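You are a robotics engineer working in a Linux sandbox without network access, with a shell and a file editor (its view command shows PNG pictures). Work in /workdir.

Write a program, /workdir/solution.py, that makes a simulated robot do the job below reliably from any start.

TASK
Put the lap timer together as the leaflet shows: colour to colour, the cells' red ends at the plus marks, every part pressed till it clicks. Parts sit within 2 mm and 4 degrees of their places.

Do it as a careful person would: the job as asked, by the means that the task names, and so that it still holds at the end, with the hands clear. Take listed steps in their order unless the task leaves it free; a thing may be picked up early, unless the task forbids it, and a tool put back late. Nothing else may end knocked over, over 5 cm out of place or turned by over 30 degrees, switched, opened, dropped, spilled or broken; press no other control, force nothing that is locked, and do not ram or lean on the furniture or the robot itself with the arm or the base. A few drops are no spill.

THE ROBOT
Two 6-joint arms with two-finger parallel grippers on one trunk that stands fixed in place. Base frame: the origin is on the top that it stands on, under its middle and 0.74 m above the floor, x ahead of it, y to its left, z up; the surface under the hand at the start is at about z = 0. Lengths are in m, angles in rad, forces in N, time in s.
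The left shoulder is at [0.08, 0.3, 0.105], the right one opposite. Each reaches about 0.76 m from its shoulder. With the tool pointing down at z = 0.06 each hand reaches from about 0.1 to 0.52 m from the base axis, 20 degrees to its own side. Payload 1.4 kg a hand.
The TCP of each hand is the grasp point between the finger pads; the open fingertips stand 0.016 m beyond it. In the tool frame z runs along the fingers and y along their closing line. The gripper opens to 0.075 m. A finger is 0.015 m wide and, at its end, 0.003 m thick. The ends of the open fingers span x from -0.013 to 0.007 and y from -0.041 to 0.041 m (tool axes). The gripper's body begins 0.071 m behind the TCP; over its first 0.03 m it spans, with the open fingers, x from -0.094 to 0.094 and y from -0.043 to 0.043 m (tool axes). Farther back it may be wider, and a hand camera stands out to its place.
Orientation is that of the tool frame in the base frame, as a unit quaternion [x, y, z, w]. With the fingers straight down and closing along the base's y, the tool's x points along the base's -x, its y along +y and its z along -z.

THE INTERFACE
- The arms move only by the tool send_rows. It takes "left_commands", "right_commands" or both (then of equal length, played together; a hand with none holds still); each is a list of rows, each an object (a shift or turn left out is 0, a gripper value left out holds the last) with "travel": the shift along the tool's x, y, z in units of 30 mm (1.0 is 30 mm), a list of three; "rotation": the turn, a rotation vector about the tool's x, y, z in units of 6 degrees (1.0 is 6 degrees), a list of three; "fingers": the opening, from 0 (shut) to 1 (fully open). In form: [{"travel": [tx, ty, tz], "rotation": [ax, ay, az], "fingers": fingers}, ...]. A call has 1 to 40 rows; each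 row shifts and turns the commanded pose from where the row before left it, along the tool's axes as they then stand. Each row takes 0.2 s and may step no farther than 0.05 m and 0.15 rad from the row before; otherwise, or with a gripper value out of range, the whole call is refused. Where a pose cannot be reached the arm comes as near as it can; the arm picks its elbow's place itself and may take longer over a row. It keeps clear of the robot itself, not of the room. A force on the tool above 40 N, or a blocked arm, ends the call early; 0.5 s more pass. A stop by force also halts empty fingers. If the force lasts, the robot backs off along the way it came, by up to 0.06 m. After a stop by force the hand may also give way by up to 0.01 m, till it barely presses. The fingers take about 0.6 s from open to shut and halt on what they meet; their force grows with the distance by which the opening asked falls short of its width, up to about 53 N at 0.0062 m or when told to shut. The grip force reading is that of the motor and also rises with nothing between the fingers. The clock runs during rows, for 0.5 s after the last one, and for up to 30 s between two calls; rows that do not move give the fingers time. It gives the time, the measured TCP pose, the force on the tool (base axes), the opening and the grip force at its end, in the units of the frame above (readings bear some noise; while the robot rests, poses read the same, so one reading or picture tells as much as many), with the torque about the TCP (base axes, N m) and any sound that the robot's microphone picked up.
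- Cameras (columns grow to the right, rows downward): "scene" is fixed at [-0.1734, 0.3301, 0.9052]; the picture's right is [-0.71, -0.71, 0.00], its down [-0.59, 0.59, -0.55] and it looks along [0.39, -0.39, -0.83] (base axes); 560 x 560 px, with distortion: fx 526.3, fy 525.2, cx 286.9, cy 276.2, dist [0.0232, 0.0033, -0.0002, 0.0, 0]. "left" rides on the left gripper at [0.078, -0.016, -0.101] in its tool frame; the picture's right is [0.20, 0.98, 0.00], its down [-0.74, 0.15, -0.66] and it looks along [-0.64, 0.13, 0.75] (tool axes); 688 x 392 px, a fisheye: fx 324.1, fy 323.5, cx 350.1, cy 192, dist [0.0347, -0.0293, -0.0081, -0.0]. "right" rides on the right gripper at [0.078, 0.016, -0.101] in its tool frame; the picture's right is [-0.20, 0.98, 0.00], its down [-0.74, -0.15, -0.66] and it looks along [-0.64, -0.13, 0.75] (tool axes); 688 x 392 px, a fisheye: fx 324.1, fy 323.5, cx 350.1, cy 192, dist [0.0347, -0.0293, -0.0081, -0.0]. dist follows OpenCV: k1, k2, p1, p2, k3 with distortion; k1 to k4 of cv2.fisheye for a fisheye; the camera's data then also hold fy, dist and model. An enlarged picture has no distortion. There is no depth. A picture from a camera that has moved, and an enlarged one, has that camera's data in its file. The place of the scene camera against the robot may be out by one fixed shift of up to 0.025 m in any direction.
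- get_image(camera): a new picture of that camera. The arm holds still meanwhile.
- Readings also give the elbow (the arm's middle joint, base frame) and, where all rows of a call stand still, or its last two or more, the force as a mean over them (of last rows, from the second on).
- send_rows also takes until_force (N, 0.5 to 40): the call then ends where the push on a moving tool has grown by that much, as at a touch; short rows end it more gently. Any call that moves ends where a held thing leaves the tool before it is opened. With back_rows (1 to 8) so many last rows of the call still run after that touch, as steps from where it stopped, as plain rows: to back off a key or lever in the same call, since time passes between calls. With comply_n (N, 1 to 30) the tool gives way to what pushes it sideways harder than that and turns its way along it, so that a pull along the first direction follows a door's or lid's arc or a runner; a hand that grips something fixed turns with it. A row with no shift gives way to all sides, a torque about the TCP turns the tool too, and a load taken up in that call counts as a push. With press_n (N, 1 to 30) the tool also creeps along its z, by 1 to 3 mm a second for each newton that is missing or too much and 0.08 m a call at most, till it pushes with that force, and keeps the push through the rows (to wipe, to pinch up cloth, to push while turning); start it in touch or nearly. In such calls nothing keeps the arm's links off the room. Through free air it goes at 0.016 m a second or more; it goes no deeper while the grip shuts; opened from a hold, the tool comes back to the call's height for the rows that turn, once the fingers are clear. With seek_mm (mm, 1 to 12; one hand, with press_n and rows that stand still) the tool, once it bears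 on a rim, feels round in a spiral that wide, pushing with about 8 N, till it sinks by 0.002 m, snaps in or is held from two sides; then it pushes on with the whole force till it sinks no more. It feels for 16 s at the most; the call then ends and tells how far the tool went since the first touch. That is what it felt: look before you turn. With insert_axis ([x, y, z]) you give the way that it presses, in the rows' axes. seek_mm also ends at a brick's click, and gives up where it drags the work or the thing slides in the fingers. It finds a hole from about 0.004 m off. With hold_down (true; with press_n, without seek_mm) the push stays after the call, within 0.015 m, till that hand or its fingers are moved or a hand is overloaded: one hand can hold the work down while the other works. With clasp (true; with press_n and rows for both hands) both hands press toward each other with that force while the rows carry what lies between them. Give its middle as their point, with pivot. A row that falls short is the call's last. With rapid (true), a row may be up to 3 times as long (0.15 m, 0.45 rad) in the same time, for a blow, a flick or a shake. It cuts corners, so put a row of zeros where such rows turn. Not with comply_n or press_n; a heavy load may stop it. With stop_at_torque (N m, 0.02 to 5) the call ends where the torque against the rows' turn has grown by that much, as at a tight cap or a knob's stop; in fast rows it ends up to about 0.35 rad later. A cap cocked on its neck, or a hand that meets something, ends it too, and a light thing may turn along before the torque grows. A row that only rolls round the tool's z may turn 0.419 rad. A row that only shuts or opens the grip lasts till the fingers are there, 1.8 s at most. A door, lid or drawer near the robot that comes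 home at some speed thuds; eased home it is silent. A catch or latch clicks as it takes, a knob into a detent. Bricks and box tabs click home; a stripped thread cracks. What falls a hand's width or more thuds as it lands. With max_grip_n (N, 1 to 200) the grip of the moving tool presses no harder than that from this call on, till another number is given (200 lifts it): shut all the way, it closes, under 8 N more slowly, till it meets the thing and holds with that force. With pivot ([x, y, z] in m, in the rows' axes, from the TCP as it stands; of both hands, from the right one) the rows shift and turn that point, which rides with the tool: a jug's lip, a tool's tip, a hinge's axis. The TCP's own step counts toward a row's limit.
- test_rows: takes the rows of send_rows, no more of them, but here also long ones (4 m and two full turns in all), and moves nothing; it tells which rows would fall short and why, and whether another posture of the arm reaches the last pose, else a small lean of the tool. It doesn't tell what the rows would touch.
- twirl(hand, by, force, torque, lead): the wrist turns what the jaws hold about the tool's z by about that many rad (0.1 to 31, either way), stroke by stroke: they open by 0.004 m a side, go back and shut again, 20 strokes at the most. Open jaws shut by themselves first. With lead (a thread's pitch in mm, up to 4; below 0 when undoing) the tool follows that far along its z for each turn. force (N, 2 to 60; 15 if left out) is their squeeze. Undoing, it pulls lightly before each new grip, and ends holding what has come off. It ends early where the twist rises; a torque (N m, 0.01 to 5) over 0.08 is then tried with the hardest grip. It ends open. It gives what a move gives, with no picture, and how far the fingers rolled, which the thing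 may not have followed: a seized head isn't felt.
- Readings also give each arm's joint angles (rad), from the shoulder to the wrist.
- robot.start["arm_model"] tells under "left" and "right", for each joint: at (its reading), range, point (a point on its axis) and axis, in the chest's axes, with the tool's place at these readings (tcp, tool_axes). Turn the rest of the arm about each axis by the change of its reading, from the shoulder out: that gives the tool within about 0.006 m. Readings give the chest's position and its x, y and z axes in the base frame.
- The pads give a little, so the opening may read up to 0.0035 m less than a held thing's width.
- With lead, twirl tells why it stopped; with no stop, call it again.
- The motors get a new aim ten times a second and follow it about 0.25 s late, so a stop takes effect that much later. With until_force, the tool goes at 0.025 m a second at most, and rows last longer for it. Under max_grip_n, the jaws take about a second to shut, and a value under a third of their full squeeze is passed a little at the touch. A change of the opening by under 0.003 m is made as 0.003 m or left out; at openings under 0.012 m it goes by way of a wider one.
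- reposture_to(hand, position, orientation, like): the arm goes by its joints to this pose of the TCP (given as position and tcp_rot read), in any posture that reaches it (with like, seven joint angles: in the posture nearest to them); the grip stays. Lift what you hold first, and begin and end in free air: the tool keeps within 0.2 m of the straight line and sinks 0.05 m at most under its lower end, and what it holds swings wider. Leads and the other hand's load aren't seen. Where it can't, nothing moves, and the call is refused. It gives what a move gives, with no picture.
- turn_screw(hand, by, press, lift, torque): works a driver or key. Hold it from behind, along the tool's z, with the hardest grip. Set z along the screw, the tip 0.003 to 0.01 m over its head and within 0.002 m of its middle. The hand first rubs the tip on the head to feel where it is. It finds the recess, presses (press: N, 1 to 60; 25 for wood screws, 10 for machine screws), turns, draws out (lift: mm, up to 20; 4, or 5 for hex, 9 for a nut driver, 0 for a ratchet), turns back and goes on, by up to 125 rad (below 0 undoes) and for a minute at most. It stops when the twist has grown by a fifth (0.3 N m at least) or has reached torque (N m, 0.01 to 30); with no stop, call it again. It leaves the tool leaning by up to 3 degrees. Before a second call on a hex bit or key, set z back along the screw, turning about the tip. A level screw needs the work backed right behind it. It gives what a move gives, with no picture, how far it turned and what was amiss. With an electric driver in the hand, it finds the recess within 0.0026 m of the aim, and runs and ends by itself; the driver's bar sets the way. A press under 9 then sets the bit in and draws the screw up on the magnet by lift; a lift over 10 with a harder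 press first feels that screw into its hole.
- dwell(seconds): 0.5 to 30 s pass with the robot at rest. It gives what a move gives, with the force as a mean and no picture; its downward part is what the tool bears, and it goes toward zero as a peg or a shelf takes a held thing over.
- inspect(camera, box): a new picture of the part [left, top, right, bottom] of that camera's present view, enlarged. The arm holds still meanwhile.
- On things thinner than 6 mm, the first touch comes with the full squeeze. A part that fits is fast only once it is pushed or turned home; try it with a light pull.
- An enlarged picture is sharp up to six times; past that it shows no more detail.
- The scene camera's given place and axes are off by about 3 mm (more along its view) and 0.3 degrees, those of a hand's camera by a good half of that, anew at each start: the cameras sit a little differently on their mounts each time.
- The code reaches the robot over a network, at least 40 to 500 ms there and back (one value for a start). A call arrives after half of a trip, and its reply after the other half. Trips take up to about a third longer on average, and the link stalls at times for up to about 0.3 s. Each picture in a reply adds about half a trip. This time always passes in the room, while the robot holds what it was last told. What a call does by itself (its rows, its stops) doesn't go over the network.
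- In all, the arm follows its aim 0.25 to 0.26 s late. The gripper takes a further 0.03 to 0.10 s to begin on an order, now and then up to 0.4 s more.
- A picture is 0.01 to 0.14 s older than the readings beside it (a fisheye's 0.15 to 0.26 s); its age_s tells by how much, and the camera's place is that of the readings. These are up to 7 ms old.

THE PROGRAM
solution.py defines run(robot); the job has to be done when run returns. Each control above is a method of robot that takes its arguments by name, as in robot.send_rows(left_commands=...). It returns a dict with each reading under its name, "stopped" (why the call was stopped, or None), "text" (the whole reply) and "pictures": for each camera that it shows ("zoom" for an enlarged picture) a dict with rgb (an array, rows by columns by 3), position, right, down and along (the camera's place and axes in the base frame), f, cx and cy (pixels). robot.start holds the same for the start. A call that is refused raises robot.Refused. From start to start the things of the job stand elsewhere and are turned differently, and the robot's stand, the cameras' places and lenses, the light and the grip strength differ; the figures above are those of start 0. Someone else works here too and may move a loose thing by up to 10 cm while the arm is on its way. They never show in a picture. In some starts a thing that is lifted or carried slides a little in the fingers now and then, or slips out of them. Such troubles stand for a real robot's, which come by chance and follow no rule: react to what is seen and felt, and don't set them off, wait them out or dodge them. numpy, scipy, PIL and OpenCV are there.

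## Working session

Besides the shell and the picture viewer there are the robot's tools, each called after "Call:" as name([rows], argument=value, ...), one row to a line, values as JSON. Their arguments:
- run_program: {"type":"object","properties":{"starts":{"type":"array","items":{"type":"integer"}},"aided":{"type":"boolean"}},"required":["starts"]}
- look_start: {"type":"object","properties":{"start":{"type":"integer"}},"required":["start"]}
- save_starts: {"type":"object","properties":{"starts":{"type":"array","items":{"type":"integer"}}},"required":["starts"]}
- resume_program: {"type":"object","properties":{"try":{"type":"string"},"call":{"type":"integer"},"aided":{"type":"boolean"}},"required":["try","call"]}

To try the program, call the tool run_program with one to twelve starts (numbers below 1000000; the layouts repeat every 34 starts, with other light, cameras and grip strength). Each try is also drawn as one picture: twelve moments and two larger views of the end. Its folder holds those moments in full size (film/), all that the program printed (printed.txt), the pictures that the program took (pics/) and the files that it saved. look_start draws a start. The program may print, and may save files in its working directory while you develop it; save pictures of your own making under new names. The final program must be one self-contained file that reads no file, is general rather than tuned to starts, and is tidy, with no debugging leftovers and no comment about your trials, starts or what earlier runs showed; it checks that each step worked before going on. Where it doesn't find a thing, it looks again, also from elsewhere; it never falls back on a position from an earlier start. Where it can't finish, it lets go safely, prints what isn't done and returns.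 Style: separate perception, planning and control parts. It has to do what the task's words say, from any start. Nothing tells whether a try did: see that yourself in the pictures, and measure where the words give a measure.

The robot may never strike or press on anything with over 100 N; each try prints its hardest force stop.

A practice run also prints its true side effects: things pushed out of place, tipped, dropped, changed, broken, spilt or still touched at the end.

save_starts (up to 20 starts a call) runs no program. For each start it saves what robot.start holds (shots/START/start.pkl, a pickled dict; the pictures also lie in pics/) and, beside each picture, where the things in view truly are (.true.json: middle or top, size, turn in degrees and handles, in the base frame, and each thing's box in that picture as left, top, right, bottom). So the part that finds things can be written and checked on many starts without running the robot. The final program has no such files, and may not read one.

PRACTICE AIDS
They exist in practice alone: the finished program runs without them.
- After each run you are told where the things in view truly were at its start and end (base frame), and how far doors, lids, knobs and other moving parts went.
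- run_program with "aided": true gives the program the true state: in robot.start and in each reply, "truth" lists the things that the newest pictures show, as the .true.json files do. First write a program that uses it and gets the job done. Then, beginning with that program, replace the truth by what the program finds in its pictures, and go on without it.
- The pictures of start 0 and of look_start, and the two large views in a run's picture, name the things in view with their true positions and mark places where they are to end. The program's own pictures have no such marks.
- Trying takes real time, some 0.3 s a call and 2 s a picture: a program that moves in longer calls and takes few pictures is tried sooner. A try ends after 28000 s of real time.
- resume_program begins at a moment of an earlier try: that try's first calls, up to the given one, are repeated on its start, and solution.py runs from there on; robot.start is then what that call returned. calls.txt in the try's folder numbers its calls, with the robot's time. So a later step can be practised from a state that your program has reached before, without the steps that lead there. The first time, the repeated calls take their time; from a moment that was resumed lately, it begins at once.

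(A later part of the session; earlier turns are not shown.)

View /workdir/v/a.png

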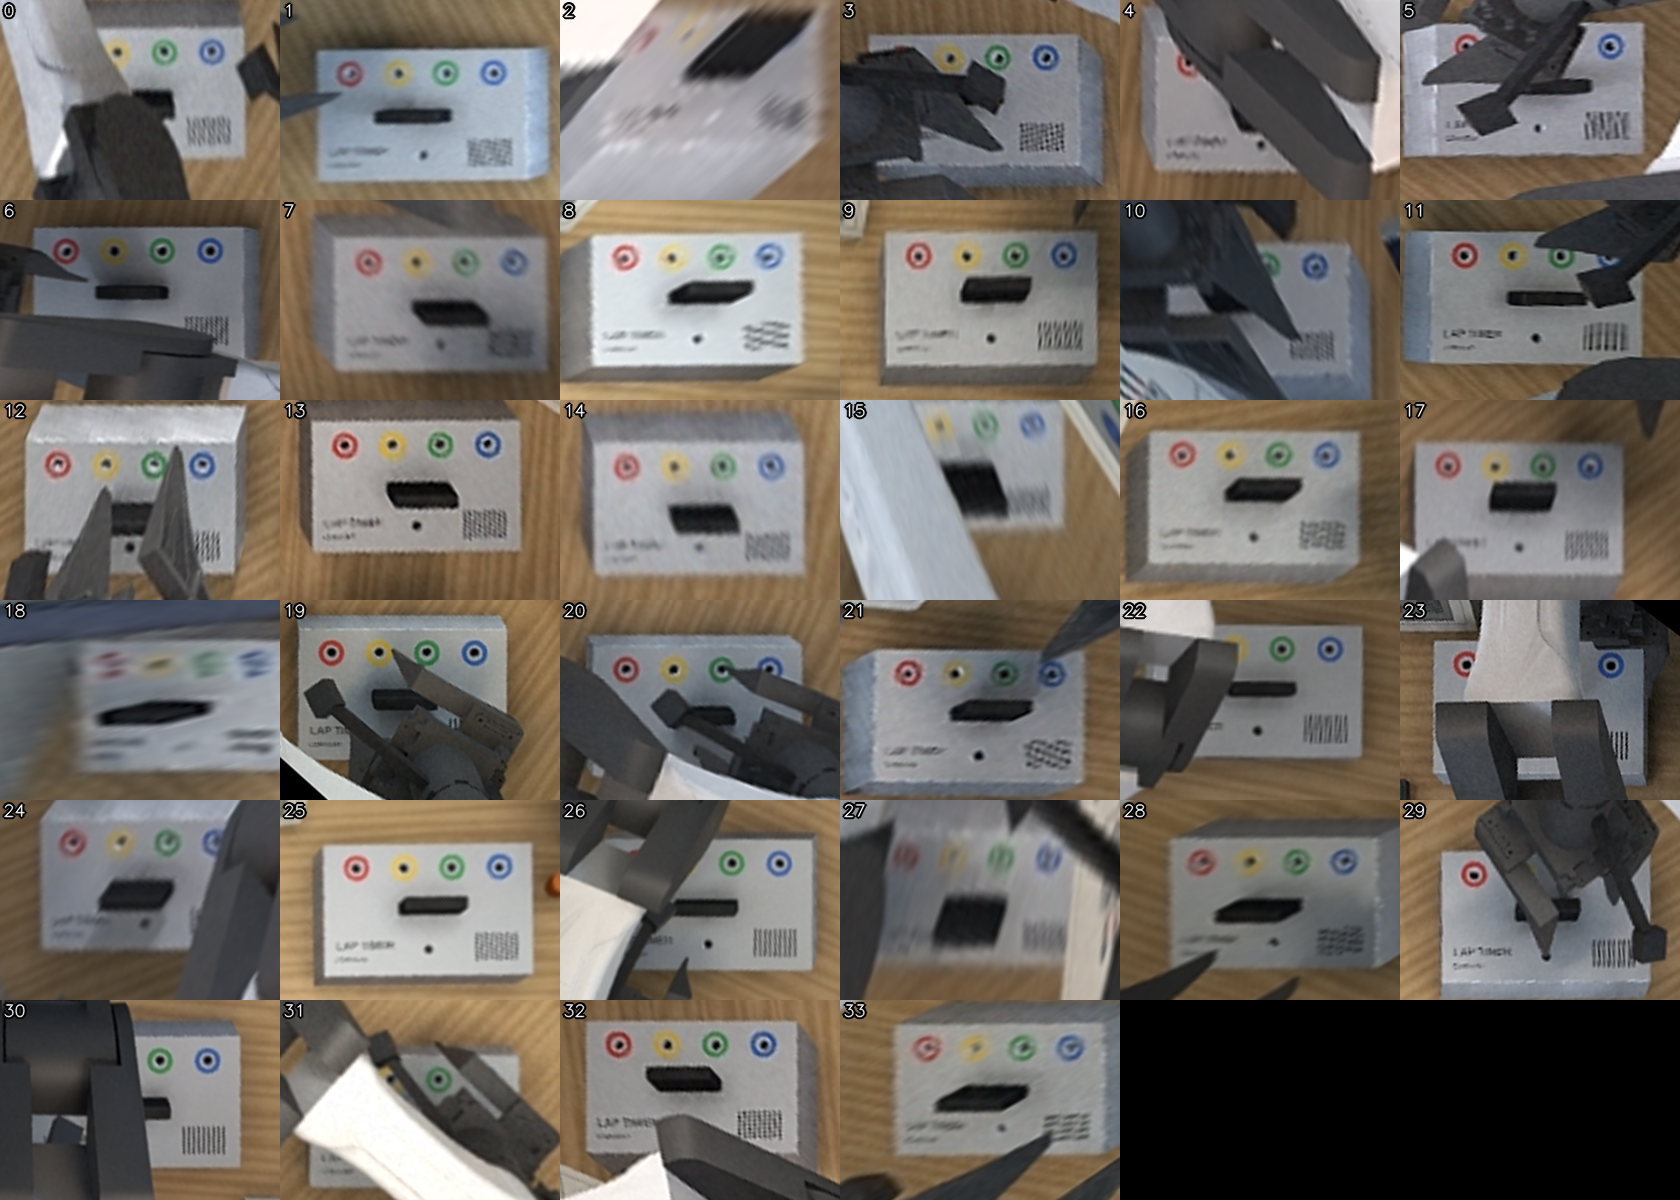

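View /workdir/v/b.png

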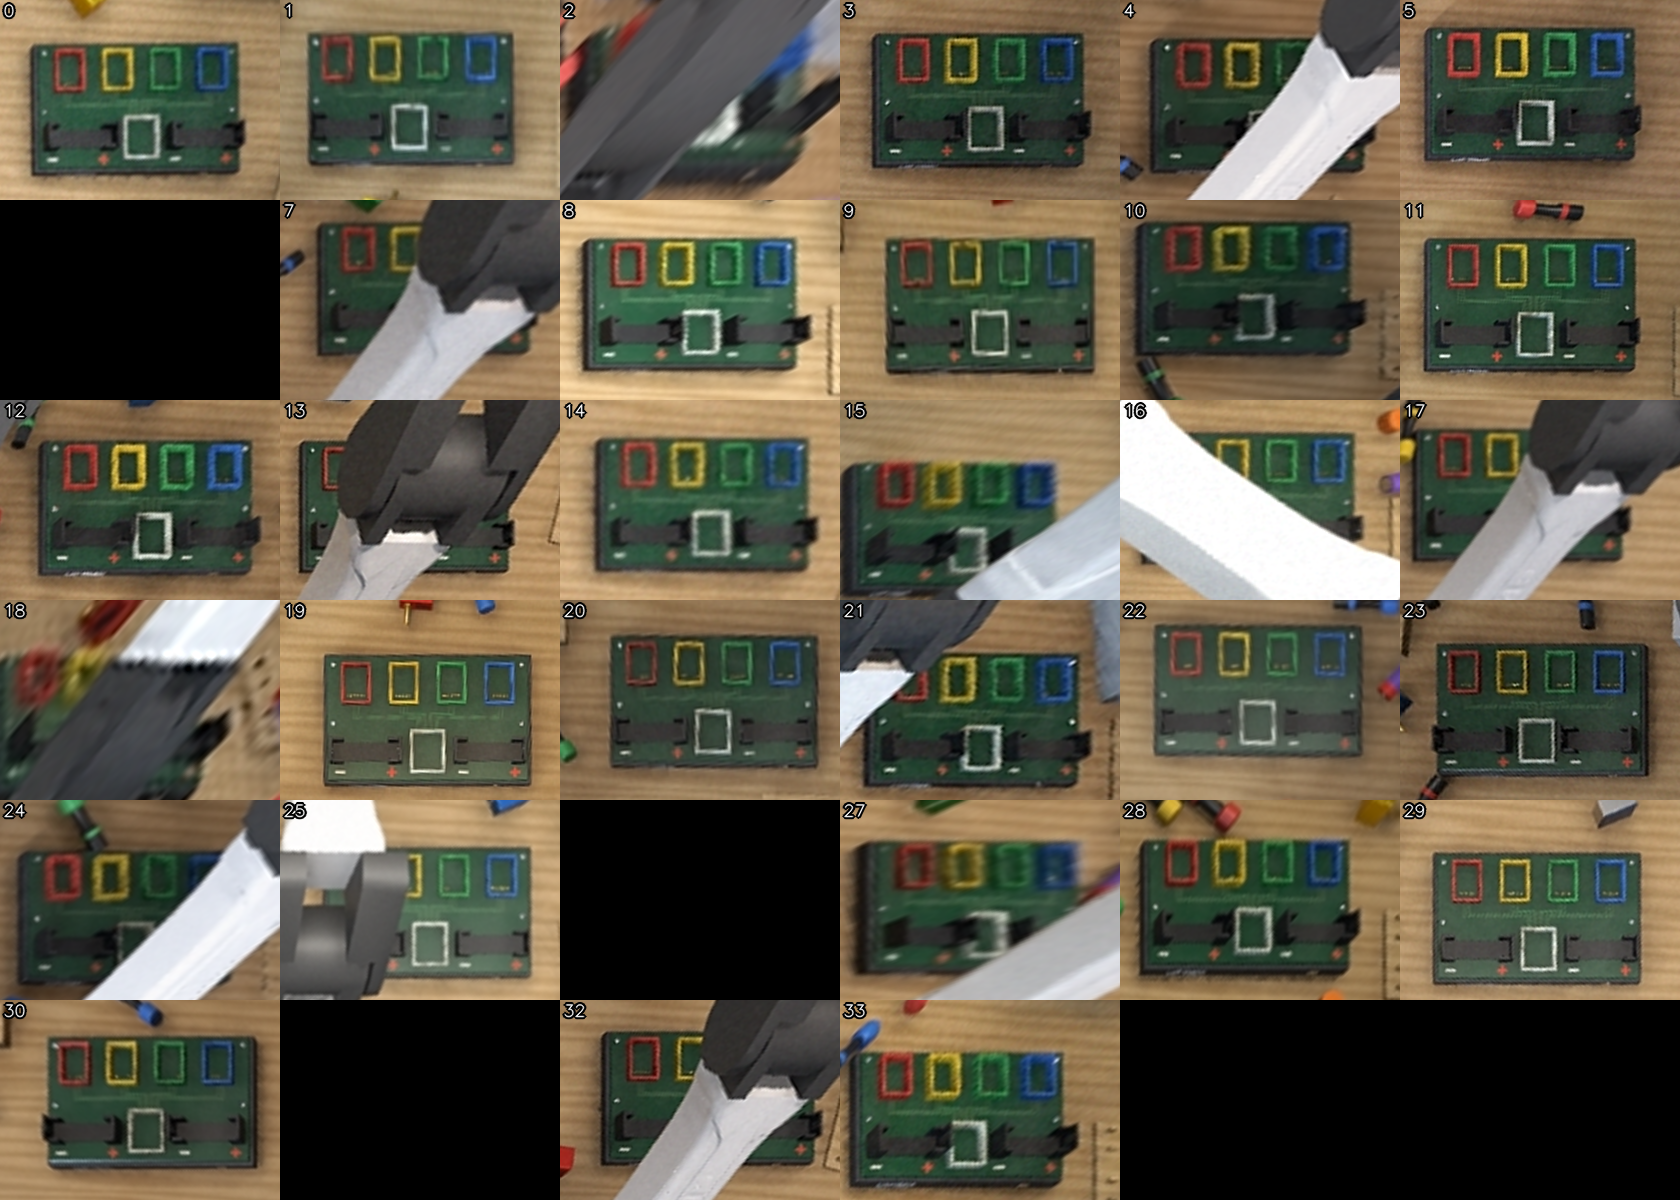

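```bash
cd /workdir && cat src/c_arms.py src/f_calibration.py src/g_bench.py
```

```text
# ======================================================================================
# The robot's own build
# ======================================================================================

MIRROR = {"left": -1, "right": 1}
UPPER_ARM, FOREARM, WRIST, FOREARM_BEND = 0.264, 0.2522, 0.0739, -0.2403
SHOULDER, WRIST_TO_TCP = np.array([0.02, 0, 0.105]), np.array([0.044, 0, 0.1664])
LOWEST = np.array([-2.583, -1.536, 0.035, -1.536, 0.035, -2.059])
HIGHEST = np.array([3.019, 2.059, 3.054, 1.536, 3.107, 2.059])
RESTING = np.array([0, -0.85, 1.97, 1.1, np.pi / 2, 0])
FULL_OPENING = 0.075


def foot_of(side):
    return np.array([0.06, -0.3 * MIRROR[side], 0])


def chain(side, joints):
    """In the axes of the arm's foot: shoulder, elbow, forearm's end and wrist, and the tool's pose."""
    q = np.moveaxis(joints, -1, 0)
    mirror, swing = MIRROR[side], spins(2, MIRROR[side] * q[0])
    slopes = np.stack([q[1], q[1] + q[2] + FOREARM_BEND, q[1] + q[2] + q[3]], -1)
    steps = np.stack([np.sin(slopes), 0 * slopes, np.cos(slopes)], -1) * [[UPPER_ARM], [FOREARM], [WRIST]]
    knuckles = SHOULDER + np.concatenate([0 * steps[..., :1, :], np.cumsum(steps, -2)], -2)
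    knuckles = knuckles @ np.swapaxes(swing[..., :3, :3], -1, -2)
    tool = swing @ spins(1, slopes[..., 2]) @ spins(0, mirror * (q[4] - np.pi / 2)) @ spins(2, mirror * q[5])
    tool[..., :3, 3] = knuckles[..., 3, :] + tool[..., :3, :3] @ WRIST_TO_TCP
    return knuckles, tool


def unchain(side, tools):
    """The joint angles for tool poses given in the axes of the arm's foot; NaN where out of reach."""
    wrist = carry(tools, -WRIST_TO_TCP)
    swing = np.arctan2(wrist[..., 1], wrist[..., 0])
    local = spins(2, -swing) @ tools
    slope = np.arctan2(local[..., 0, 2], local[..., 2, 2]) % (2 * np.pi)
    out = np.hypot(wrist[..., 0], wrist[..., 1]) - SHOULDER[0] - WRIST * np.sin(slope)
    up = wrist[..., 2] - SHOULDER[2] - WRIST * np.cos(slope)
    cosine = (out ** 2 + up ** 2 - UPPER_ARM ** 2 - FOREARM ** 2) / (2 * UPPER_ARM * FOREARM)
    bend = np.where(np.abs(cosine) < 1, np.arccos(np.clip(cosine, -1, 1)), np.nan)
    lift = np.arctan2(out, up) - np.arctan2(FOREARM * np.sin(bend), UPPER_ARM + FOREARM * cosine)
    mirror, elbow = MIRROR[side], bend - FOREARM_BEND
    return np.stack([mirror * swing, lift, elbow, slope - lift - elbow,
                     np.pi / 2 - mirror * np.arcsin(np.clip(local[..., 1, 2], -1, 1)),
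                     mirror * np.arctan2(local[..., 1, 0], local[..., 1, 1])], -1)


class Build:
    """An arm as it truly stands: the pose of its foot, and by how much its joints' readings are off."""

    def __init__(self, side, foot, offsets):
        self.side, self.foot, self.offsets = side, foot, offsets

    def joints(self, tools):
        return unchain(self.side, inverse(self.foot) @ tools)

    def tool(self, joints):
        return self.foot @ chain(self.side, joints)[1]

    def knuckles(self, joints):
        return carry(self.foot, chain(self.side, joints)[0])

    def true_pose(self, reading):
        return self.tool(unchain(self.side, shift(-foot_of(self.side)) @ reading) + self.offsets)

    def reading(self, tools):
        return shift(foot_of(self.side)) @ chain(self.side, self.joints(tools) - self.offsets)[1]

    def slack(self, joints):
        """How far the joints are from the ends of their ranges, from a straight elbow and from a wrist
        right over the shoulder; negative when out of reach."""
        low, high = LOWEST + np.maximum(self.offsets, 0), HIGHEST + np.minimum(self.offsets, 0)
        room = np.minimum(joints - low, high - joints)
        room[..., 2] -= 0.3
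        wrist = chain(self.side, joints * [0, 1, 1, 1, 1, 1])[0][..., 3, :]
        return np.nan_to_num(np.minimum(room.min(-1), 5 * (wrist[..., 0] - 0.045)), nan=-1.0)


@functools.cache
def gripper_shape(opening):
    """The fingers as their own camera sees them."""
    half = opening / MM / 2
    outline = [(7.3, 16.3, 3.3), (-3.3, 16.3, 3.3), (8.5, -8, 8.5), (-25, -8, 8.5)]
    root = [(8.5, -8, 8.5), (-25, -8, 8.5), (10, -56, 26), (-70, -56, 26)]
    solids = [Solid("any", [(x, side * (half + k * thick), z) for x, z, thick in piece for k in (0, 1)], traced=False)
              for side in (-1, 1) for piece in (outline, root)]
    reach = max(43, half + 26)
    return Shape(solids + [block("any", (-96, 10), (-reach, reach), (-90, -54), traced=False)])


def bar(start, end, radius):
    """A shape and its pose that stand for a round bar between two points."""
    axis = end - start
    return (Shape([rod("any", radius / MM, (-radius / MM, (length(axis) + radius) / MM), traced=False)]),
            pose_of(frame_from(axis, X + 0.3 * Y), start))


def arm_bars(build, joints):
    """The arm's links and its hand as bars: start, end and radius."""
    shoulder, elbow, forearm_end, wrist = build.knuckles(joints)
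    hand = [((-44, 0, -166), (-44, 0, -90), 45), ((0, 0, -112), (92, 16 * MIRROR[build.side], -112), 22),
            ((-44, -35, -72), (-44, 35, -72), 58), ((-10, -40, -20), (-10, 40, -20), 38)]
    return ([(foot_of(build.side), shoulder, 0.046), (shoulder, elbow, 0.045), (elbow, forearm_end, 0.05),
             (forearm_end, wrist, 0.055)]
            + [(*carry(build.tool(joints), np.array([a, b]) * MM), radius * MM) for a, b, radius in hand])


POST = [(0 * Z, 0.06 * Z, 0.04), (0.06 * Z, np.array([-0.13, 0, 0.47]), 0.025)]
STANDS = [(Shape([rod("any", 48, (0, 36), traced=False), rod("any", 36, (36, 80), traced=False)]), np.eye(4))]
STANDS += [(Shape([block("any", (-37, 37), (-102, 102), (0, 4), traced=False)]), shift(foot_of(side)))
           for side in MIRROR]


# ======================================================================================
# Perception: where the arms and the cameras truly are
# ======================================================================================

def tool_reading(reply, side):
    return pose_of(Rotation.from_quat(reply[f"{side}_tcp_rot"]).as_matrix(), reply[f"{side}_position"])


class Rig:
    """The errors of the arms' readings and of the cameras' places, learnt from sightings of the timer's base."""

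    ARM_SPREAD = np.r_[np.array([0.7, 0.7, 0.7, 4, 1.5, 2.5]) * DEG, [4 * MM] * 3, [0.5 * DEG] * 2,
                       [1.5 * MM] * 3, [0.25 * DEG] * 3]
    SPREAD = np.r_[ARM_SPREAD, ARM_SPREAD, 1, 1, 10]

    def __init__(self, start):
        self.homes = {side: tool_reading(start, side) for side in MIRROR}
        self.given_mounts = {side: inverse(self.homes[side]) @ camera_pose(start["pictures"][side]) for side in MIRROR}
        self.builds, self.mounts, self.sightings = {}, {}, []
        self.adopt(np.zeros(len(self.SPREAD)))

    def adopt(self, values):
        self.values = values
        for side, own in zip(MIRROR, values[:34].reshape(2, -1)):
            build = Build(side, pose_of(turn([*own[9:11], 0]), foot_of(side)), own[:6])
            build.foot[:3, 3] += (self.homes[side] - build.true_pose(self.homes[side]))[:3, 3] + own[6:9]
            self.builds[side], self.mounts[side] = build, nudged(self.given_mounts[side], own[11:])
        self.base = flat_pose(*values[34:])

    def camera(self, name, given):
        """The true pose of a camera whose pose is given as this."""
        if name == "scene":
            return given
        return self.builds[name].true_pose(given @ inverse(self.given_mounts[name])) @ self.mounts[name]

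    def learn(self, name, view, fit):
        """Take in one more sighting of the base, and explain all of them anew."""
        lever = fit.pose[:3, 3] - view.eye
        wobble = stiffness(0.6, 0.2, about=-0.6 * lever)
        weight = np.linalg.cholesky(np.linalg.inv(fit.covariance + np.linalg.inv(wobble))).T
        if not self.sightings:
            self.values[34:] = *fit.pose[:2, 3], heading(fit.pose[:3, 0])
        self.sightings.append((name, view.given, inverse(view.camera) @ fit.pose, weight))
        found = least_squares(self.misfits, self.values / self.SPREAD, loss="soft_l1", f_scale=2.5, max_nfev=12)
        self.adopt(found.x * self.SPREAD)

    def misfits(self, scaled):
        self.adopt(scaled * self.SPREAD)
        return np.concatenate([scaled] + [weight @ difference(self.camera(name, given) @ seen, self.base)
                                          for name, given, seen, weight in self.sightings])

    def sighted(self, name):
        return sum(sighting[0] == name for sighting in self.sightings)


# ======================================================================================
# What is known of the work table
# ======================================================================================

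class Bench:
    """The table's corners, what has been seen of it, and the poses of the base, the parts and the other things."""

    SPOTS = np.stack(np.meshgrid(np.arange(-0.3, 1, 0.01), np.arange(-1, 1, 0.01), 0, indexing="ij"), -1)[:, :, 0]

    def __init__(self):
        self.steps = leaflet_steps()
        self.parts = [part for step in self.steps for part in step]
        self.table = np.array([[-0.05, -0.42], [0.49, 0.42]])  # at first just the room that the hands start in
        self.wood = np.zeros(self.SPOTS.shape[:2], bool)
        self.doubt = np.ones(self.SPOTS.shape[:2], np.float32)  # how likely a missing part is to lie there
        self.base = None
        self.fixtures = {}

    def things(self, *left_out):
        """Shapes and poses of all that stands on the table, but for the parts or shapes named."""
        things = [(part.kind.shape, part.pose) for part in self.parts
                  if part.pose is not None and part.state != "held" and part not in left_out]
        return things + [(shape, pose) for shape, pose in [(BASE, self.base), *self.fixtures.items()]
                         if pose is not None and shape not in left_out]

    def move_timer(self, pose):
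        self.base = flat_pose(*pose[:2, 3], heading(pose[:3, 0]))
        for part in self.parts:
            if part.state in ("placed", "seated"):
                part.pose = self.base @ part.seat

    def on_table(self, points, margin=0.0):
        return np.all((points[..., :2] > self.table[0] + margin) & (points[..., :2] < self.table[1] - margin), -1)

    def measure_table(self, view):
        """Widen the table to the wood that a view shows."""
        self.wood |= view.sample((view.mask("wood") > 0.5) & ~view.cover(view.blockers), view.project(self.SPOTS))
        solid = cv2.morphologyEx(self.wood.astype(np.uint8), cv2.MORPH_OPEN, np.ones((5, 5)))
        count, labels, boxes, _ = cv2.connectedComponentsWithStats(cv2.dilate(solid, np.ones((3, 3))))
        if count > 1:
            spots = self.SPOTS[(labels == 1 + boxes[1:, 4].argmax()) & (solid > 0), :2]
            for axis in (0, 1):
                lines, counts = np.unique(spots[:, axis], return_counts=True)
                ends = lines[counts >= min(12, counts.max())][[0, -1]] + (0.01, -0.01)
                self.table[:, axis] = np.sort([*self.table[:, axis], *ends])[[0, -1]]

    def note_seen(self, view):
        """Lower the doubt where a view shows the table sharply, and well away from whatever is in its way."""
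        clear = ~view.cover(view.blockers + [entry for entry in self.fixtures.items() if entry[0] is LEAFLET],
                            0.03 * view.f)
        pixels = view.project(self.SPOTS)
        self.doubt[view.sample(clear, pixels) & view.shows(pixels, 30) & (view.scale(self.SPOTS) > 1 / MM)] *= 0.15

    def suspect(self, point, radius, weight):
        self.doubt += weight * np.exp(-np.sum((self.SPOTS - point)[..., :2] ** 2, -1) / radius ** 2)

    def most_doubtful(self, tried):
        """The point of the table within reach around which a missing part is most likely to lie."""
        reach = np.min([np.linalg.norm(self.SPOTS - foot_of(side), axis=-1) for side in MIRROR], axis=0)
        doubt = self.doubt * (self.on_table(self.SPOTS, 0.02) & (reach < 0.62))
        doubt *= Terrain(self.things() + STANDS, self.table).height(self.SPOTS, 0) < 0.045
        gain = cv2.GaussianBlur(doubt, (0, 0), 6) * np.sqrt(doubt)
        for point in tried:
            gain *= 1 - 0.8 * np.exp(-np.sum((self.SPOTS - point) ** 2, -1) / 0.07 ** 2)
        return self.SPOTS.reshape(-1, 3)[gain.argmax()]

    def missing(self):
        return [part for part in self.parts if part.pose is None]
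```

```bash
cd /workdir && cat src/h_space.py src/i_routes.py; cat dev/rec.py dev/xj.py
```

```text
# ======================================================================================
# Planning: free space, paths through it, and places to look from
# ======================================================================================

def spaced(low, high, step):
    return np.linspace(low, high, int(np.ceil((high - low) / step)) + 1)


def effort_between(start, end):
    return np.abs((end - start) * [2, 2, 1.5, 1, 1, 0.7]).max(-1)


def posture_line(corners):
    return np.vstack([np.linspace(a, b, int(effort_between(a, b) / 0.05) + 2) for a, b in zip(corners, corners[1:])])


@functools.cache
def finger_probes(width, opening):
    """Points of the tool on the fingers' ends, and in the room that they sweep in shutting to a width."""
    sections = (16, -3, 3), (9, -9, 4.6), (2, -16, 6.2), (-8, -25, 8.5), (-20, -35, 13)
    return np.array([(x * MM, side * y, z * MM) for z, back, thick in sections for x in spaced(back, 7.5, 7)
                     for y in (width / 2, opening / 2 + thick * MM) for side in (-1, 1)])


@functools.cache
def body_probes(side, opening):
    """Points of the tool on the fingers' roots, the gripper's body and its camera."""
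    half = opening / MM / 2
    reach = max(43, half + 26)
    points = [(x, k * y, -37) for x in spaced(-50, 9, 15) for y in (half, half + 18) for k in (-1, 1)]
    points += itertools.product(spaced(-96, 10, 16), spaced(-reach, reach, 16), [-55])
    points += itertools.product((-96, 10), spaced(-reach, reach, 30), (-72, -90))
    points += itertools.product((-95, -70), (-20, 0, 20), [-110])
    points += [(-44 + 30 * np.cos(a), 30 * np.sin(a), z) for a in evenly(8) for z in (-110, -140, -170, -200)]
    points += itertools.product(spaced(10, 70, 15), (-12, 12), [-107])
    points += itertools.product((73, 89, 105), 16 * MIRROR[side] + np.array([-16, 0, 16]), (-96, -128))
    return np.array(points) * MM


def hand_probes(side, opening, load=None):
    return np.vstack([body_probes(side, opening), finger_probes(opening, opening)] + ([] if load is None else [load]))


@functools.cache
def hand_balls(side, opening):
    """Balls (middle and radius) that fill the hand."""
    half = opening / MM / 2
    pairs = (0, half - 5, 5, 10), (-15, half - 2, -25, 29), (-78, max(half, 20) + 2, -72, 26), (-5, half + 2, -72, 25)
    return MM * np.array([(x, k * y, z, radius) for x, y, z, radius in pairs for k in (-1, 1)]
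                         + [(89, 16 * MIRROR[side], -112, 20), (45, 0, -112, 20), (-44, 0, -110, 42)])


@functools.cache
def shape_probes(shape):
    """Points all over the box that holds a shape."""
    low, high = shape.points.min(0), shape.points.max(0)
    return np.array(list(itertools.product(*(spaced(a, b, 0.02) for a, b in zip(low, high)))))


class Terrain:
    """The height of all that stands on the table, as maps in which it is widened by several margins (mm).

    Walls rise from the table's far and right edges."""

    CELL, CORNER, CELLS, MARGINS = 2 * MM, np.array([-0.5, -1.1]), np.array([750, 1100]), (0, 4, 8, 20, 50)

    def __init__(self, things, table):
        self.table, heights = table, np.full(self.CELLS, 2, np.float32)
        (_, right), (far, _) = self.cells(table)
        heights[:far, right:] = 0
        for shape, pose in things:
            for solid in shape.solids:
                self.stamp(heights, solid, pose)
        self.maps = {0: heights}
        for step in range(1, self.MARGINS[-1] // 2 + 1):
            heights = cv2.dilate(heights, cv2.getStructuringElement(step % 2, (3, 3)))
            if 2 * step in self.MARGINS:
                self.maps[2 * step] = heights

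    def cells(self, points):
        return np.clip(((points[..., :2] - self.CORNER) / self.CELL + 0.5).astype(np.int32), 0, self.CELLS - 1)

    def stamp(self, heights, solid, pose):
        points = carry(pose, solid.points)
        (i0, j0), (i1, j1) = self.cells(points.min(0) - self.CELL), self.cells(points.max(0) + self.CELL)
        spots = np.stack(np.mgrid[i0:i1 + 1, j0:j1 + 1], -1) * self.CELL + self.CORNER - pose[:2, 3]
        normals = solid.planes[:, :3] @ pose[:3, :3].T
        rise = np.where(np.abs(normals[:, 2]) < 1e-4, 1e-4, normals[:, 2])
        levels = (MM * np.hypot(*normals[:, :2].T) - solid.planes[:, 3] - spots @ normals[:, :2].T) / rise + pose[2, 3]
        top, bottom = levels[..., rise > 0].min(-1), levels[..., rise < 0].max(-1)
        window = heights[i0:i1 + 1, j0:j1 + 1]
        np.maximum(window, np.where(top > bottom, np.minimum(top, points[:, 2].max()), 0), out=window)

    def height(self, points, margin):
        cells = self.cells(points)
        return self.maps[margin][cells[..., 0], cells[..., 1]]

    def gap(self, points, margin):
        """For each set of points, the least height of one of them over what lies within the margin of it."""
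        return (points[..., 2] - self.height(points, margin)).min(-1)

    def wall_gap(self, points):
        return np.minimum(self.table[1, 0] - points[..., 0], points[..., 1] - self.table[0, 1]).min(-1)

    def fall_risk(self, points):
        """For each set of points, how bad it would be if a thing there fell: from high, onto others, or off the table."""
        middle = points.mean(-2)
        inside = np.minimum(middle[..., :2] - self.table[0], self.table[1] - middle[..., :2]).min(-1)
        return points[..., 2].min(-1) / 0.04 + 2 * (self.height(middle, 20) > 0.01) + np.maximum(0.16 - inside, 0) / 0.02


class Space:
    """The room that one arm has, among the things on the table and the robot's other parts."""

    def __init__(self, build, terrain, bars):
        self.build, self.terrain, self.side = build, terrain, build.side
        self.bars = [np.array(column) for column in zip(*bars)]

    def arm_gap(self, joints, tools, opening, load=None):
        """How far the links are from the things, and the links, the hand and its load from the robot itself."""
        shoulder, elbow, forearm_end, wrist = np.moveaxis(self.build.knuckles(joints), -2, 0)
        links = np.stack([elbow, (2 * elbow + forearm_end) / 3, (elbow + 2 * forearm_end) / 3, forearm_end, wrist], 1)
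        balls = hand_balls(self.side, opening)
        if load is not None:
            balls = np.vstack([balls, [(*point, 0.012) for point in load[::1 + len(load) // 50]]])
        hand, radii = carry(tools, balls[:, :3]), balls[:, 3]
        starts, ends, thickness = self.bars
        others = gaps_to_segment(np.hstack([links, hand])[:, :, None], starts, ends) - thickness
        column = gaps_to_segment(hand, foot_of(self.side), shoulder[:, None]) - 0.046
        upper_arm = gaps_to_segment(hand, shoulder[:, None], elbow[:, None]) - 0.034
        forearm = gaps_to_segment(hand, elbow[:, None], forearm_end[:, None]) - 0.035
        return np.minimum.reduce([self.terrain.gap(links, 50) - 0.05, self.terrain.wall_gap(links) - 0.085,
                                  (others.min(2) - np.r_[np.full(5, 0.045), radii]).min(1),
                                  (np.minimum.reduce([column, upper_arm, forearm]) - radii).min(1)])

    def stance_costs(self, tools, opening):
        """What it costs to hold each of these tool poses, the fingers' ends aside; infinite where it can't be."""
        joints = self.build.joints(tools)
        slack, costs = self.build.slack(joints), np.full(len(tools), np.inf)
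        chosen = np.flatnonzero(slack > 0.04)
        body = carry(tools[chosen], body_probes(self.side, opening))
        fits = self.terrain.gap(body, 8) > 4 * MM
        chosen, body = chosen[fits], body[fits]
        gap = self.arm_gap(joints[chosen], tools[chosen], opening)
        cramped = (np.clip(1 - self.terrain.gap(body, 20) / 0.015, 0, 1) + np.clip(1 - gap / 0.02, 0, 1)
                   + np.clip(1 - slack[chosen] / 0.2, 0, 1))
        costs[chosen] = np.where(gap > 0, 0.4 * cramped, np.inf)
        return costs

    def is_clear(self, tools, opening, load=None):
        return self.terrain.gap(carry(tools, hand_probes(self.side, opening, load)), 8) > 8 * MM

    def clear_above(self, tool, height, opening, load=None):
        """The lowest pose, at least this high over a tool pose, in which the hand and its load are well clear."""
        tools = over(tool, height + np.arange(0, 0.09, 0.01))
        clear = self.is_clear(tools, opening, load) & np.isfinite(self.stance_costs(tools, opening))
        return tools[clear.argmax()] if clear.any() else None

    def paths(self, start, goal, opening, load=None):
        """Free ways between two postures as lists of postures, the best first. The load is a set of tool points."""
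        lift, probes = np.eye(6)[1], hand_probes(self.side, opening, load)
        simple = [(start - a * lift, goal - b * lift) for a, b in itertools.product((0, 0.12, 0.3, 0.6), repeat=2)]
        random = np.random.default_rng(0).normal(size=(120, 2, 6)) * 0.3 + [0, -0.4, 0, 0, 0, 0]
        families = [(posture_line([start, *detour, goal]) for detour in detours)
                    for detours in (simple, [start, goal] + random, (start + goal) / 2 + 1.5 * random)]
        if load is not None:
            families[0] = itertools.chain(families[0], self.low_ways(start, goal, probes))
        for family in families:
            found = [(self.passage_cost(joints, probes, opening, load), joints) for joints in family]
            yield from (joints for cost, joints in sorted(found, key=lambda entry: entry[0])[:3] if np.isfinite(cost))

    def low_ways(self, start, goal, probes):
        """Ways that bend to one side or the other and rise only over what lies in their path."""
        first, last = self.build.tool(np.array([start, goal]))
        span = (last - first)[:3, 3]
        for bend in (0, -0.05, 0.05, -0.1, 0.1, -0.17, 0.17):
            count = 3 + int(max((length(span) + 2 * abs(bend)) / 0.012, effort_between(start, goal) / 0.05))
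            shares = np.linspace(0, 1, count)[:, None]
            tools = self.build.tool(start + shares * (goal - start))
            tools[:, :3, 3] = first[:3, 3] + shares * span + bend * np.sin(np.pi * shares) * unit(np.cross(Z, span))
            needs = np.clip(0.016 - self.terrain.gap(carry(tools, probes), 20), 0, 0.2)
            tools[:, 2, 3] += (needs - 0.005 * count * np.abs(shares - shares.T)).max(1)
            yield np.vstack([start, self.build.joints(tools), goal])

    def passage_cost(self, joints, probes, opening, load):
        """A price on a way's length and risks; no posture may be worse off than the ends are, nor touch anything."""
        if self.build.slack(joints).min() < min(self.build.slack(joints[[0, -1]]).min(), 0.02):
            return np.inf
        tools = self.build.tool(joints)
        points = carry(tools, probes)
        for gap, least in ((self.terrain.gap(points, 8), 5 * MM), (self.arm_gap(joints, tools, opening, load), 0)):
            if gap.min() < min(gap[0] - MM, gap[-1] - MM, least):
                return np.inf
        steps, wide = effort_between(joints[:-1], joints[1:]), self.terrain.gap(points, 20)
        if load is None:
            price, wide = steps.sum(), np.minimum(wide, points[..., 2].min(1) - 0.04) - 0.01
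        else:
            price = steps @ (1 + self.terrain.fall_risk(carry(tools[1:], load)))
        return price + 0.4 * np.sum(np.clip(0.6 - wide / 0.025, 0, 1) ** 2 + np.clip(1 - gap / 0.015, 0, 1) ** 2)

    def viewpoints(self, mount, target, distance, screens):
        """Postures that show a point from about this distance, with the lines of sight and the costs."""
        tilts = [0 * X] + [tilt * DEG * turn(a * Z) @ X for tilt in (14, 28, 42, 56) for a in evenly(12)]
        rolls = spin(np.pi * X) @ spins(2, evenly(18))
        frames = np.concatenate([spin(tilt) @ rolls for tilt in tilts])
        stretches = np.repeat((0.8, 1, 1.3, 1.8), len(frames))
        frames = np.tile(frames, (4, 1, 1))
        sights = frames[:, :3, 2].copy()
        frames[:, :3, 3] = target - sights * (distance * stretches)[:, None]
        tools = frames @ spins(0, -18 * DEG) @ inverse(mount)
        costs = self.stance_costs(tools, FULL_OPENING) + 3 * np.abs(np.log(stretches)) + 5 * (1 + sights[:, 2])
        chosen = np.flatnonzero(np.isfinite(costs))
        hand = carry(tools[chosen], hand_probes(self.side, FULL_OPENING))
        chosen = chosen[(self.terrain.gap(hand, 20) > 0.01) & (hand[..., 2].min(1) > 0.06)]
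        for shape, pose in screens:
            depth, _ = shape.cast(carry(inverse(pose), target + 0.01 * Z), -sights[chosen] @ pose[:3, :3])
            chosen = chosen[depth > distance * stretches[chosen]]
        return self.build.joints(tools[chosen]), sights[chosen], costs[chosen]


# ======================================================================================
# Planning: which arm and grip take a part to its seat, and where it is set down on the way
# ======================================================================================

HOVER = 0.05


def turnings(kind, pose):
    """The poses, all alike to look at, in which a part's grips are worth trying."""
    if not kind.round:
        return pose[None]
    return pose @ spins(2, evenly(24) if abs(pose[2, 2]) > 0.9 else [heading(pose[2, :2])])


def hold_costs(space, tools, widths):
    """What it costs to take or leave a thing with these tool poses, and how wide the fingers may open there."""
    costs, openings = np.full(len(tools), np.inf), widths + 0.005
    chosen = np.flatnonzero((tools[:, 2, 2] < -0.3) & (np.abs(tools[:, 2, 1]) < 0.35))
    chosen = chosen[space.build.slack(space.build.joints(raised(tools[chosen], HOVER))) > 0.04]
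    for width in np.unique(widths[chosen]):
        for batch in np.array_split(chosen[widths[chosen] == width], 1 + len(chosen) // 3000):
            price = np.full(len(batch), np.inf)
            for play, margin, toll in ((0.005, 0, 2.0), (0.008, 0, 1.4), (0.005, 4, 0.7), (0.014, 4, 0)):
                clear = space.terrain.gap(carry(tools[batch], finger_probes(width, width + play)), margin) > -0.5 * MM
                price[clear], openings[batch[clear]] = toll, width + play
            batch, price = batch[np.isfinite(price)], price[np.isfinite(price)]
            costs[batch] = price + space.stance_costs(tools[batch], width + 0.014) + 2 * (1 + tools[batch, 2, 2])
    return costs, openings


def free_spots(terrain, bench, radius, near, count=14):
    """Open places of the table within reach, well apart, the first of them close to a point."""
    spots = Bench.SPOTS
    free = bench.on_table(spots, 0.08) & (terrain.height(spots, 8) < MM)
    room = np.minimum(0.01 * cv2.distanceTransform(free.astype(np.uint8), cv2.DIST_L2, 5), radius + 0.05)
    reach = np.array([np.linalg.norm(spots - foot_of(side), axis=-1) for side in MIRROR])
    merit = np.where((room > min(radius, 0.06) + 0.015) & ((reach > 0.15) & (reach < 0.55)).any(0),
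                     room + 0.01 * (reach < 0.48).all(0) - 0.15 * np.linalg.norm(spots - near, axis=-1), -np.inf)
    chosen = []
    while len(chosen) < count and np.isfinite(merit.max()):
        chosen.append(spots.reshape(-1, 3)[merit.argmax()])
        merit[np.linalg.norm(spots - chosen[-1], axis=-1) < 0.04 + 0.005 * len(chosen)] = -np.inf
    return np.reshape(chosen, (-1, 3))


class Move:
    """An arm, the pose of its tool, the pose of the part there, and the fingers' width and opening."""

    def __init__(self, side, tool, pose, width, opening, cost):
        self.side, self.tool, self.pose, self.width, self.opening, self.cost = side, tool, pose, width, opening, cost

    def resembles(self, other):
        change = difference(self.tool, other.tool)
        return self.side == other.side and length(change[:3]) < 0.02 and length(change[3:]) < 0.3


def end_first(tool, cell):
    """Poses of the tool that dip one end of a cell into its holder and draw it up to the wall there,
    so that the other end clears its own wall. Both poses given are those at the seat."""
    along = cell[:3, 2] * (1 if cell[:3, 2] @ tool[:3, 2] >= 0 else -1)
    steps = (-3, 23, 6), (-3, 19, 6), (-3, 16, 6), (-3, 14, 6), (1.5, 14, 6), (2, 13, 6), (2, 9, 6), (0.5, 6, 0)
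    return [shift((ahead * along + height * Z) * MM) @ spin_about(cell[:3, 3], tilt * DEG * np.cross(Z, along)) @ tool
            for ahead, height, tilt in steps]


class Route:
    """The costs of all ways to bring one part to its seat, for each arm and grip that may hold it.

    Without a seat, the goal is just to put the part out of the way. The more trouble the part has given,
    the more chance has a say in the choice, so that what failed isn't simply tried again."""

    REGRIP = 2.5

    def __init__(self, spaces, bench, part, seat):
        self.spaces, self.bench, self.kind, self.seat = spaces, bench, part.kind, seat
        self.origin, self.whim = part.pose[:3, 3], min(0.5 * part.troubles, 2.5)
        self.random = np.random.default_rng(part.troubles)
        self.poses = np.array([grip.pose for grip in self.kind.grips])
        self.widths = np.array([grip.width for grip in self.kind.grips])
        self.to_go = np.full((len(spaces), len(self.poses)), np.inf)
        if seat is not None:
            seating = np.array([grip.seats for grip in self.kind.grips])
            self.to_go[:, seating] = self.seat_costs(self.poses[seating], self.widths[seating])[0].min(1)
        self.places = self.stop_costs = self.stop_openings = self.detours = self.worth = None
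        self.depth = 0

    def costs(self, poses, grips, widths):
        """Costs and openings for each arm, pose of the part and grip, and the tool's poses."""
        tools = poses[:, None] @ grips
        found = [hold_costs(space, tools.reshape(-1, 4, 4), np.tile(widths, len(poses))) for space in self.spaces]
        return (*np.reshape(np.swapaxes(found, 0, 1), (2, len(found), len(poses), len(grips))), tools)

    def seat_costs(self, grips, widths):
        """As costs, at the seat; there the camera should look down on the work."""
        costs, openings, tools = self.costs(turnings(self.kind, self.seat), grips, widths)
        return costs + 6 * np.clip(-tools[..., 2, 0] - 0.2, 0, 1), openings, tools

    def survey_places(self):
        kind, terrain = self.kind, self.spaces[0].terrain
        spots = free_spots(terrain, self.bench, kind.shape.radius, self.origin)
        if self.seat is None:
            spots = spots[np.linalg.norm(spots - self.origin, axis=1) > 0.1]
        places = np.reshape([flat_pose(x, y, angle) @ rest for x, y, _ in spots for angle in evenly(12)
                             for rest in kind.rests[:kind.placings]], (-1, 4, 4))
        self.places = places[terrain.height(carry(places, shape_probes(kind.shape)), 20).max(1, initial=0) < MM]
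        self.stop_costs, self.stop_openings, _ = self.costs(self.places, self.poses, self.widths)
        spots = self.places[:, :3, 3]
        self.detours = (4 * np.linalg.norm(spots - self.origin, axis=1) + 0.5 * terrain.fall_risk(spots[:, None])
                        + 2 * np.linalg.norm(spots - self.bench.base[:3, 3], axis=1) - 0.8
                        + self.whim * self.random.random(len(spots)))

    def tipping(self, grip):
        """The toll for letting a part go that is held with this grip, with the tool posed as for each known grip."""
        change = inverse(self.poses) @ grip
        angles = Rotation.from_matrix(change[:, :3, :3]).magnitude() / DEG
        alike = np.linalg.norm(carry(change, PINCH) - PINCH, axis=1) < 0.009
        return np.where(alike & (angles < max(self.kind.topple, 8) + 4), (angles / 22) ** 2, np.inf)

    def leave_costs(self, arm, grip):
        """For each place and each way to pose the tool there: the cost of leaving the part, and of all after."""
        return self.stop_costs[arm] + self.tipping(grip) + self.worth[:, None]

    def deepen(self):
        """Allow for setting the part down once more."""
        if self.places is None:
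            self.survey_places()
        onward = 0 if self.seat is None else (self.stop_costs + self.to_go[:, None]).min((0, 2))
        self.worth = self.REGRIP + self.detours + onward
        leaving = (self.stop_costs + self.worth[:, None]).min(1, initial=np.inf)
        tolls = np.array([self.tipping(grip) for grip in self.poses])
        self.to_go = np.minimum(self.to_go, (leaving[:, None] + tolls).min(2))
        self.depth += 1

    def takings(self, pose, begun=None):
        """Ways to take the part from a pose, the best first; those like a move already begun are preferred."""
        poses = turnings(self.kind, pose)
        costs, openings, tools = self.costs(poses, self.poses, self.widths)
        while np.isfinite(costs).any() and self.depth < 3 and (
                (costs + self.to_go[:, None]).min() > self.REGRIP * (self.depth + 1) + 1):
            self.deepen()
        costs += self.to_go[:, None] + self.whim * np.random.default_rng(int(10 * self.whim)).random(costs.shape)
        if begun:
            changes = np.linalg.norm(tools - begun.tool, axis=(2, 3))
            costs += [1.5 * (np.minimum(changes, 1) if space.side == begun.side else 1 + 0 * changes)
                      for space in self.spaces]
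        return [Move(self.spaces[a].side, tools[p, g], poses[p], self.widths[g], openings[a, p, g], costs[a, p, g])
                for a, p, g in cheapest(costs)]

    def seatings(self, side, grip, width):
        """Ways to seat the part while it is held like this, the best first."""
        known = [g.pose for g in self.kind.grips if g.seats and g.width == width]
        if self.seat is None or not any(np.isfinite(self.tipping(grip)[(self.poses == g).all((1, 2))]).any()
                                        for g in known):
            return []
        costs, openings, tools = self.seat_costs(grip[None], np.array([width]))
        arm = list(MIRROR).index(side)
        return [Move(side, tools[p, 0], tools[p, 0] @ inverse(grip), width, openings[arm, p, 0], costs[arm, p, 0])
                for p, _ in cheapest(costs[arm])]

    def leavings(self, side, grip, width):
        """Ways to set the part down on the table while it is held like this, the best first."""
        arm = list(MIRROR).index(side)
        while self.depth == 0 or (self.depth < 3 and not np.isfinite(self.leave_costs(arm, grip)).any()):
            self.deepen()
        costs, moves = self.leave_costs(arm, grip), []
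        for p, g in cheapest(costs):
            tool = self.places[p] @ self.poses[g]
            tool = raised(tool, -carry(tool @ inverse(grip), self.kind.shape.points)[:, 2].min())
            moves.append(Move(side, tool, self.places[p], width, self.stop_openings[arm, p, g], costs[p, g]))
        return moves


def cheapest(costs, count=40):
    """The indices of the least finite costs."""
    order = np.argsort(costs, axis=None)[:count]
    return [np.unravel_index(i, costs.shape) for i in order if np.isfinite(costs.flat[i])]
# executed in the namespace of the program: records views, prints calls
import pickle as _pk,time as _time,os as _os,json as _json
_LOG=[];_STATE={}
import re as _re,builtins as _b
_print=_b.print
def print(*a,**k):
    with open('log.txt','a') as f: _print('[%d]'%_STATE.get('n',0),*a,file=f)
    if a and isinstance(a[0],str) and a[0].startswith(('Not done','Done','RESULT')): _print(*a)

def _clean(r): return {k:v for k,v in r.items() if k not in('pictures','truth','arm_model','text')}
def _shp(s):
    return s
_call=Link.call
def _rec_call(self,control,**a):
    r=_call(self,control,**a);_STATE['n']=_STATE.get('n',0)+1;_STATE['last']=r
    extra=[l for l in r['text'].splitlines() if not l.startswith(('time_s','left_','right_','chest','left joints','right joints','truth','every row','head pan','{','[',' ')) and control not in('inspect','get_image')]
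    extra=[e.replace('the force on the tool changed by as much as was asked','FORCE').split('; the commanded pose now')[0] for e in extra];extra=[e for e in extra if not (e.endswith('FORCE') and len(extra)==1)]
    if extra: print('   %s: %s'%(control,' | '.join(_re.sub(r'(, \d+){3,}','..',e)[:200] for e in extra[:4])))
    return r
Link.call=_rec_call
_view=Worker.view
def _rec_view(self,name,middle,radius):
    v=_view(self,name,middle,radius);r=_STATE['last'];p=r['pictures']['zoom']
    v.n=_STATE['n']
    rec=dict(n=v.n,name=name,p={k:x for k,x in p.items() if k!='rgb'},readings=_clean(self.link.readings),values=self.rig.values.copy(),truth=r.get('truth'),middle=np.array(middle),radius=radius,
      tag=_STATE.get('tag'),base=self.bench.base,table=self.bench.table,fixtures={n:self.bench.fixtures[globals()[n]] for n in('LEAFLET','PEG_BLOCK','CELL_REST') if globals()[n] in self.bench.fixtures},
      parts=[(q.pose,q.state) for q in self.bench.parts],loads={s:l and (self.bench.parts.index(l.part),l.in_hand,l.width) for s,l in self.loads.items()})
    with open('views.pkl','ab') as f: _pk.dump(rec,f)
    return v
Worker.view=_rec_view
def save_start(robot):
    _pk.dump({k:v for k,v in robot.start.items()},open('start.pkl','wb'))

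_NAMED={}
def _named():
    if not _NAMED:
        for n in('BASE','LEAFLET','PEG_BLOCK','CELL_REST'): _NAMED[n]=globals()[n]
        for k in SMALL_KINDS+[LID]: _NAMED[k.name]=k;_NAMED[k.name+' shape']=k.shape
    return _NAMED
def checkpoint(job,robot):
    ids={id(v):k for k,v in _named().items()};ids[id(robot)]='robot'
    class P(_pk.Pickler):
        def persistent_id(s,o): return ids.get(id(o)) or ('class:'+o.__name__ if isinstance(o,type) and globals().get(o.__name__) is o and o.__module__==Bench.__module__ else None)
    _os.makedirs('ck',exist_ok=True)
    with open('ck/%d.pkl'%_STATE['n'],'wb') as f: P(f).dump((job,_pk.load(open('start.pkl','rb'))))
def restore(path,robot):
    class U(_pk.Unpickler):
        def persistent_load(s,k): return robot if k=='robot' else globals()[k[6:]] if k.startswith('class:') else _named()[k]
    job,start=U(open(path,'rb')).load();_pk.dump(start,open('start.pkl','wb'));_STATE['n']=int(_os.path.basename(path)[:-4]);return job
_adv=Job.advance
def _advance(self,part):
    checkpoint(self,self.worker.link.robot);_STATE['tag']=part.kind.name+' '+part.state
    print('==',part.kind.name,part.state,'t %.0f cpu %.0f'%(self.worker.link.readings['time_s'],_time.process_time()))
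    if STOP(self,part): raise KeyboardInterrupt
    return _adv(self,part)
Job.advance=_advance
_take_in=Survey.take_in
def _ti(self,view,*k):
    a=set(self.bench.missing());r=_take_in(self,view,*k);b=set(self.bench.missing())
    if a!=b: print('   found',[(p.kind.name,(carry(p.pose,p.kind.shape.middle)*1e3).round().tolist()) for p in a-b],'lost',[p.kind.name for p in b-a])
    return r
Survey.take_in=_ti
STOP=lambda job,part: False
RESUME=None;PATCH=lambda job:None
if _os.path.exists('/workdir/dev/opts.py'): exec(open('/workdir/dev/opts.py').read())
def run(robot):
    import traceback
    try:
        if RESUME: job=restore(RESUME,robot);PATCH(job)
        else:
            save_start(robot);job=Job(robot);job.survey.begin()
        job.assemble()
    except KeyboardInterrupt: pass
    except Exception: print('RESULT crash',traceback.format_exc()[-1500:])
    print('RESULT',[p.kind.name for p in job.bench.parts if p.state!='seated'],'troubles',sum(p.troubles for p in job.bench.parts),'cpu %.0f'%_time.process_time())
```

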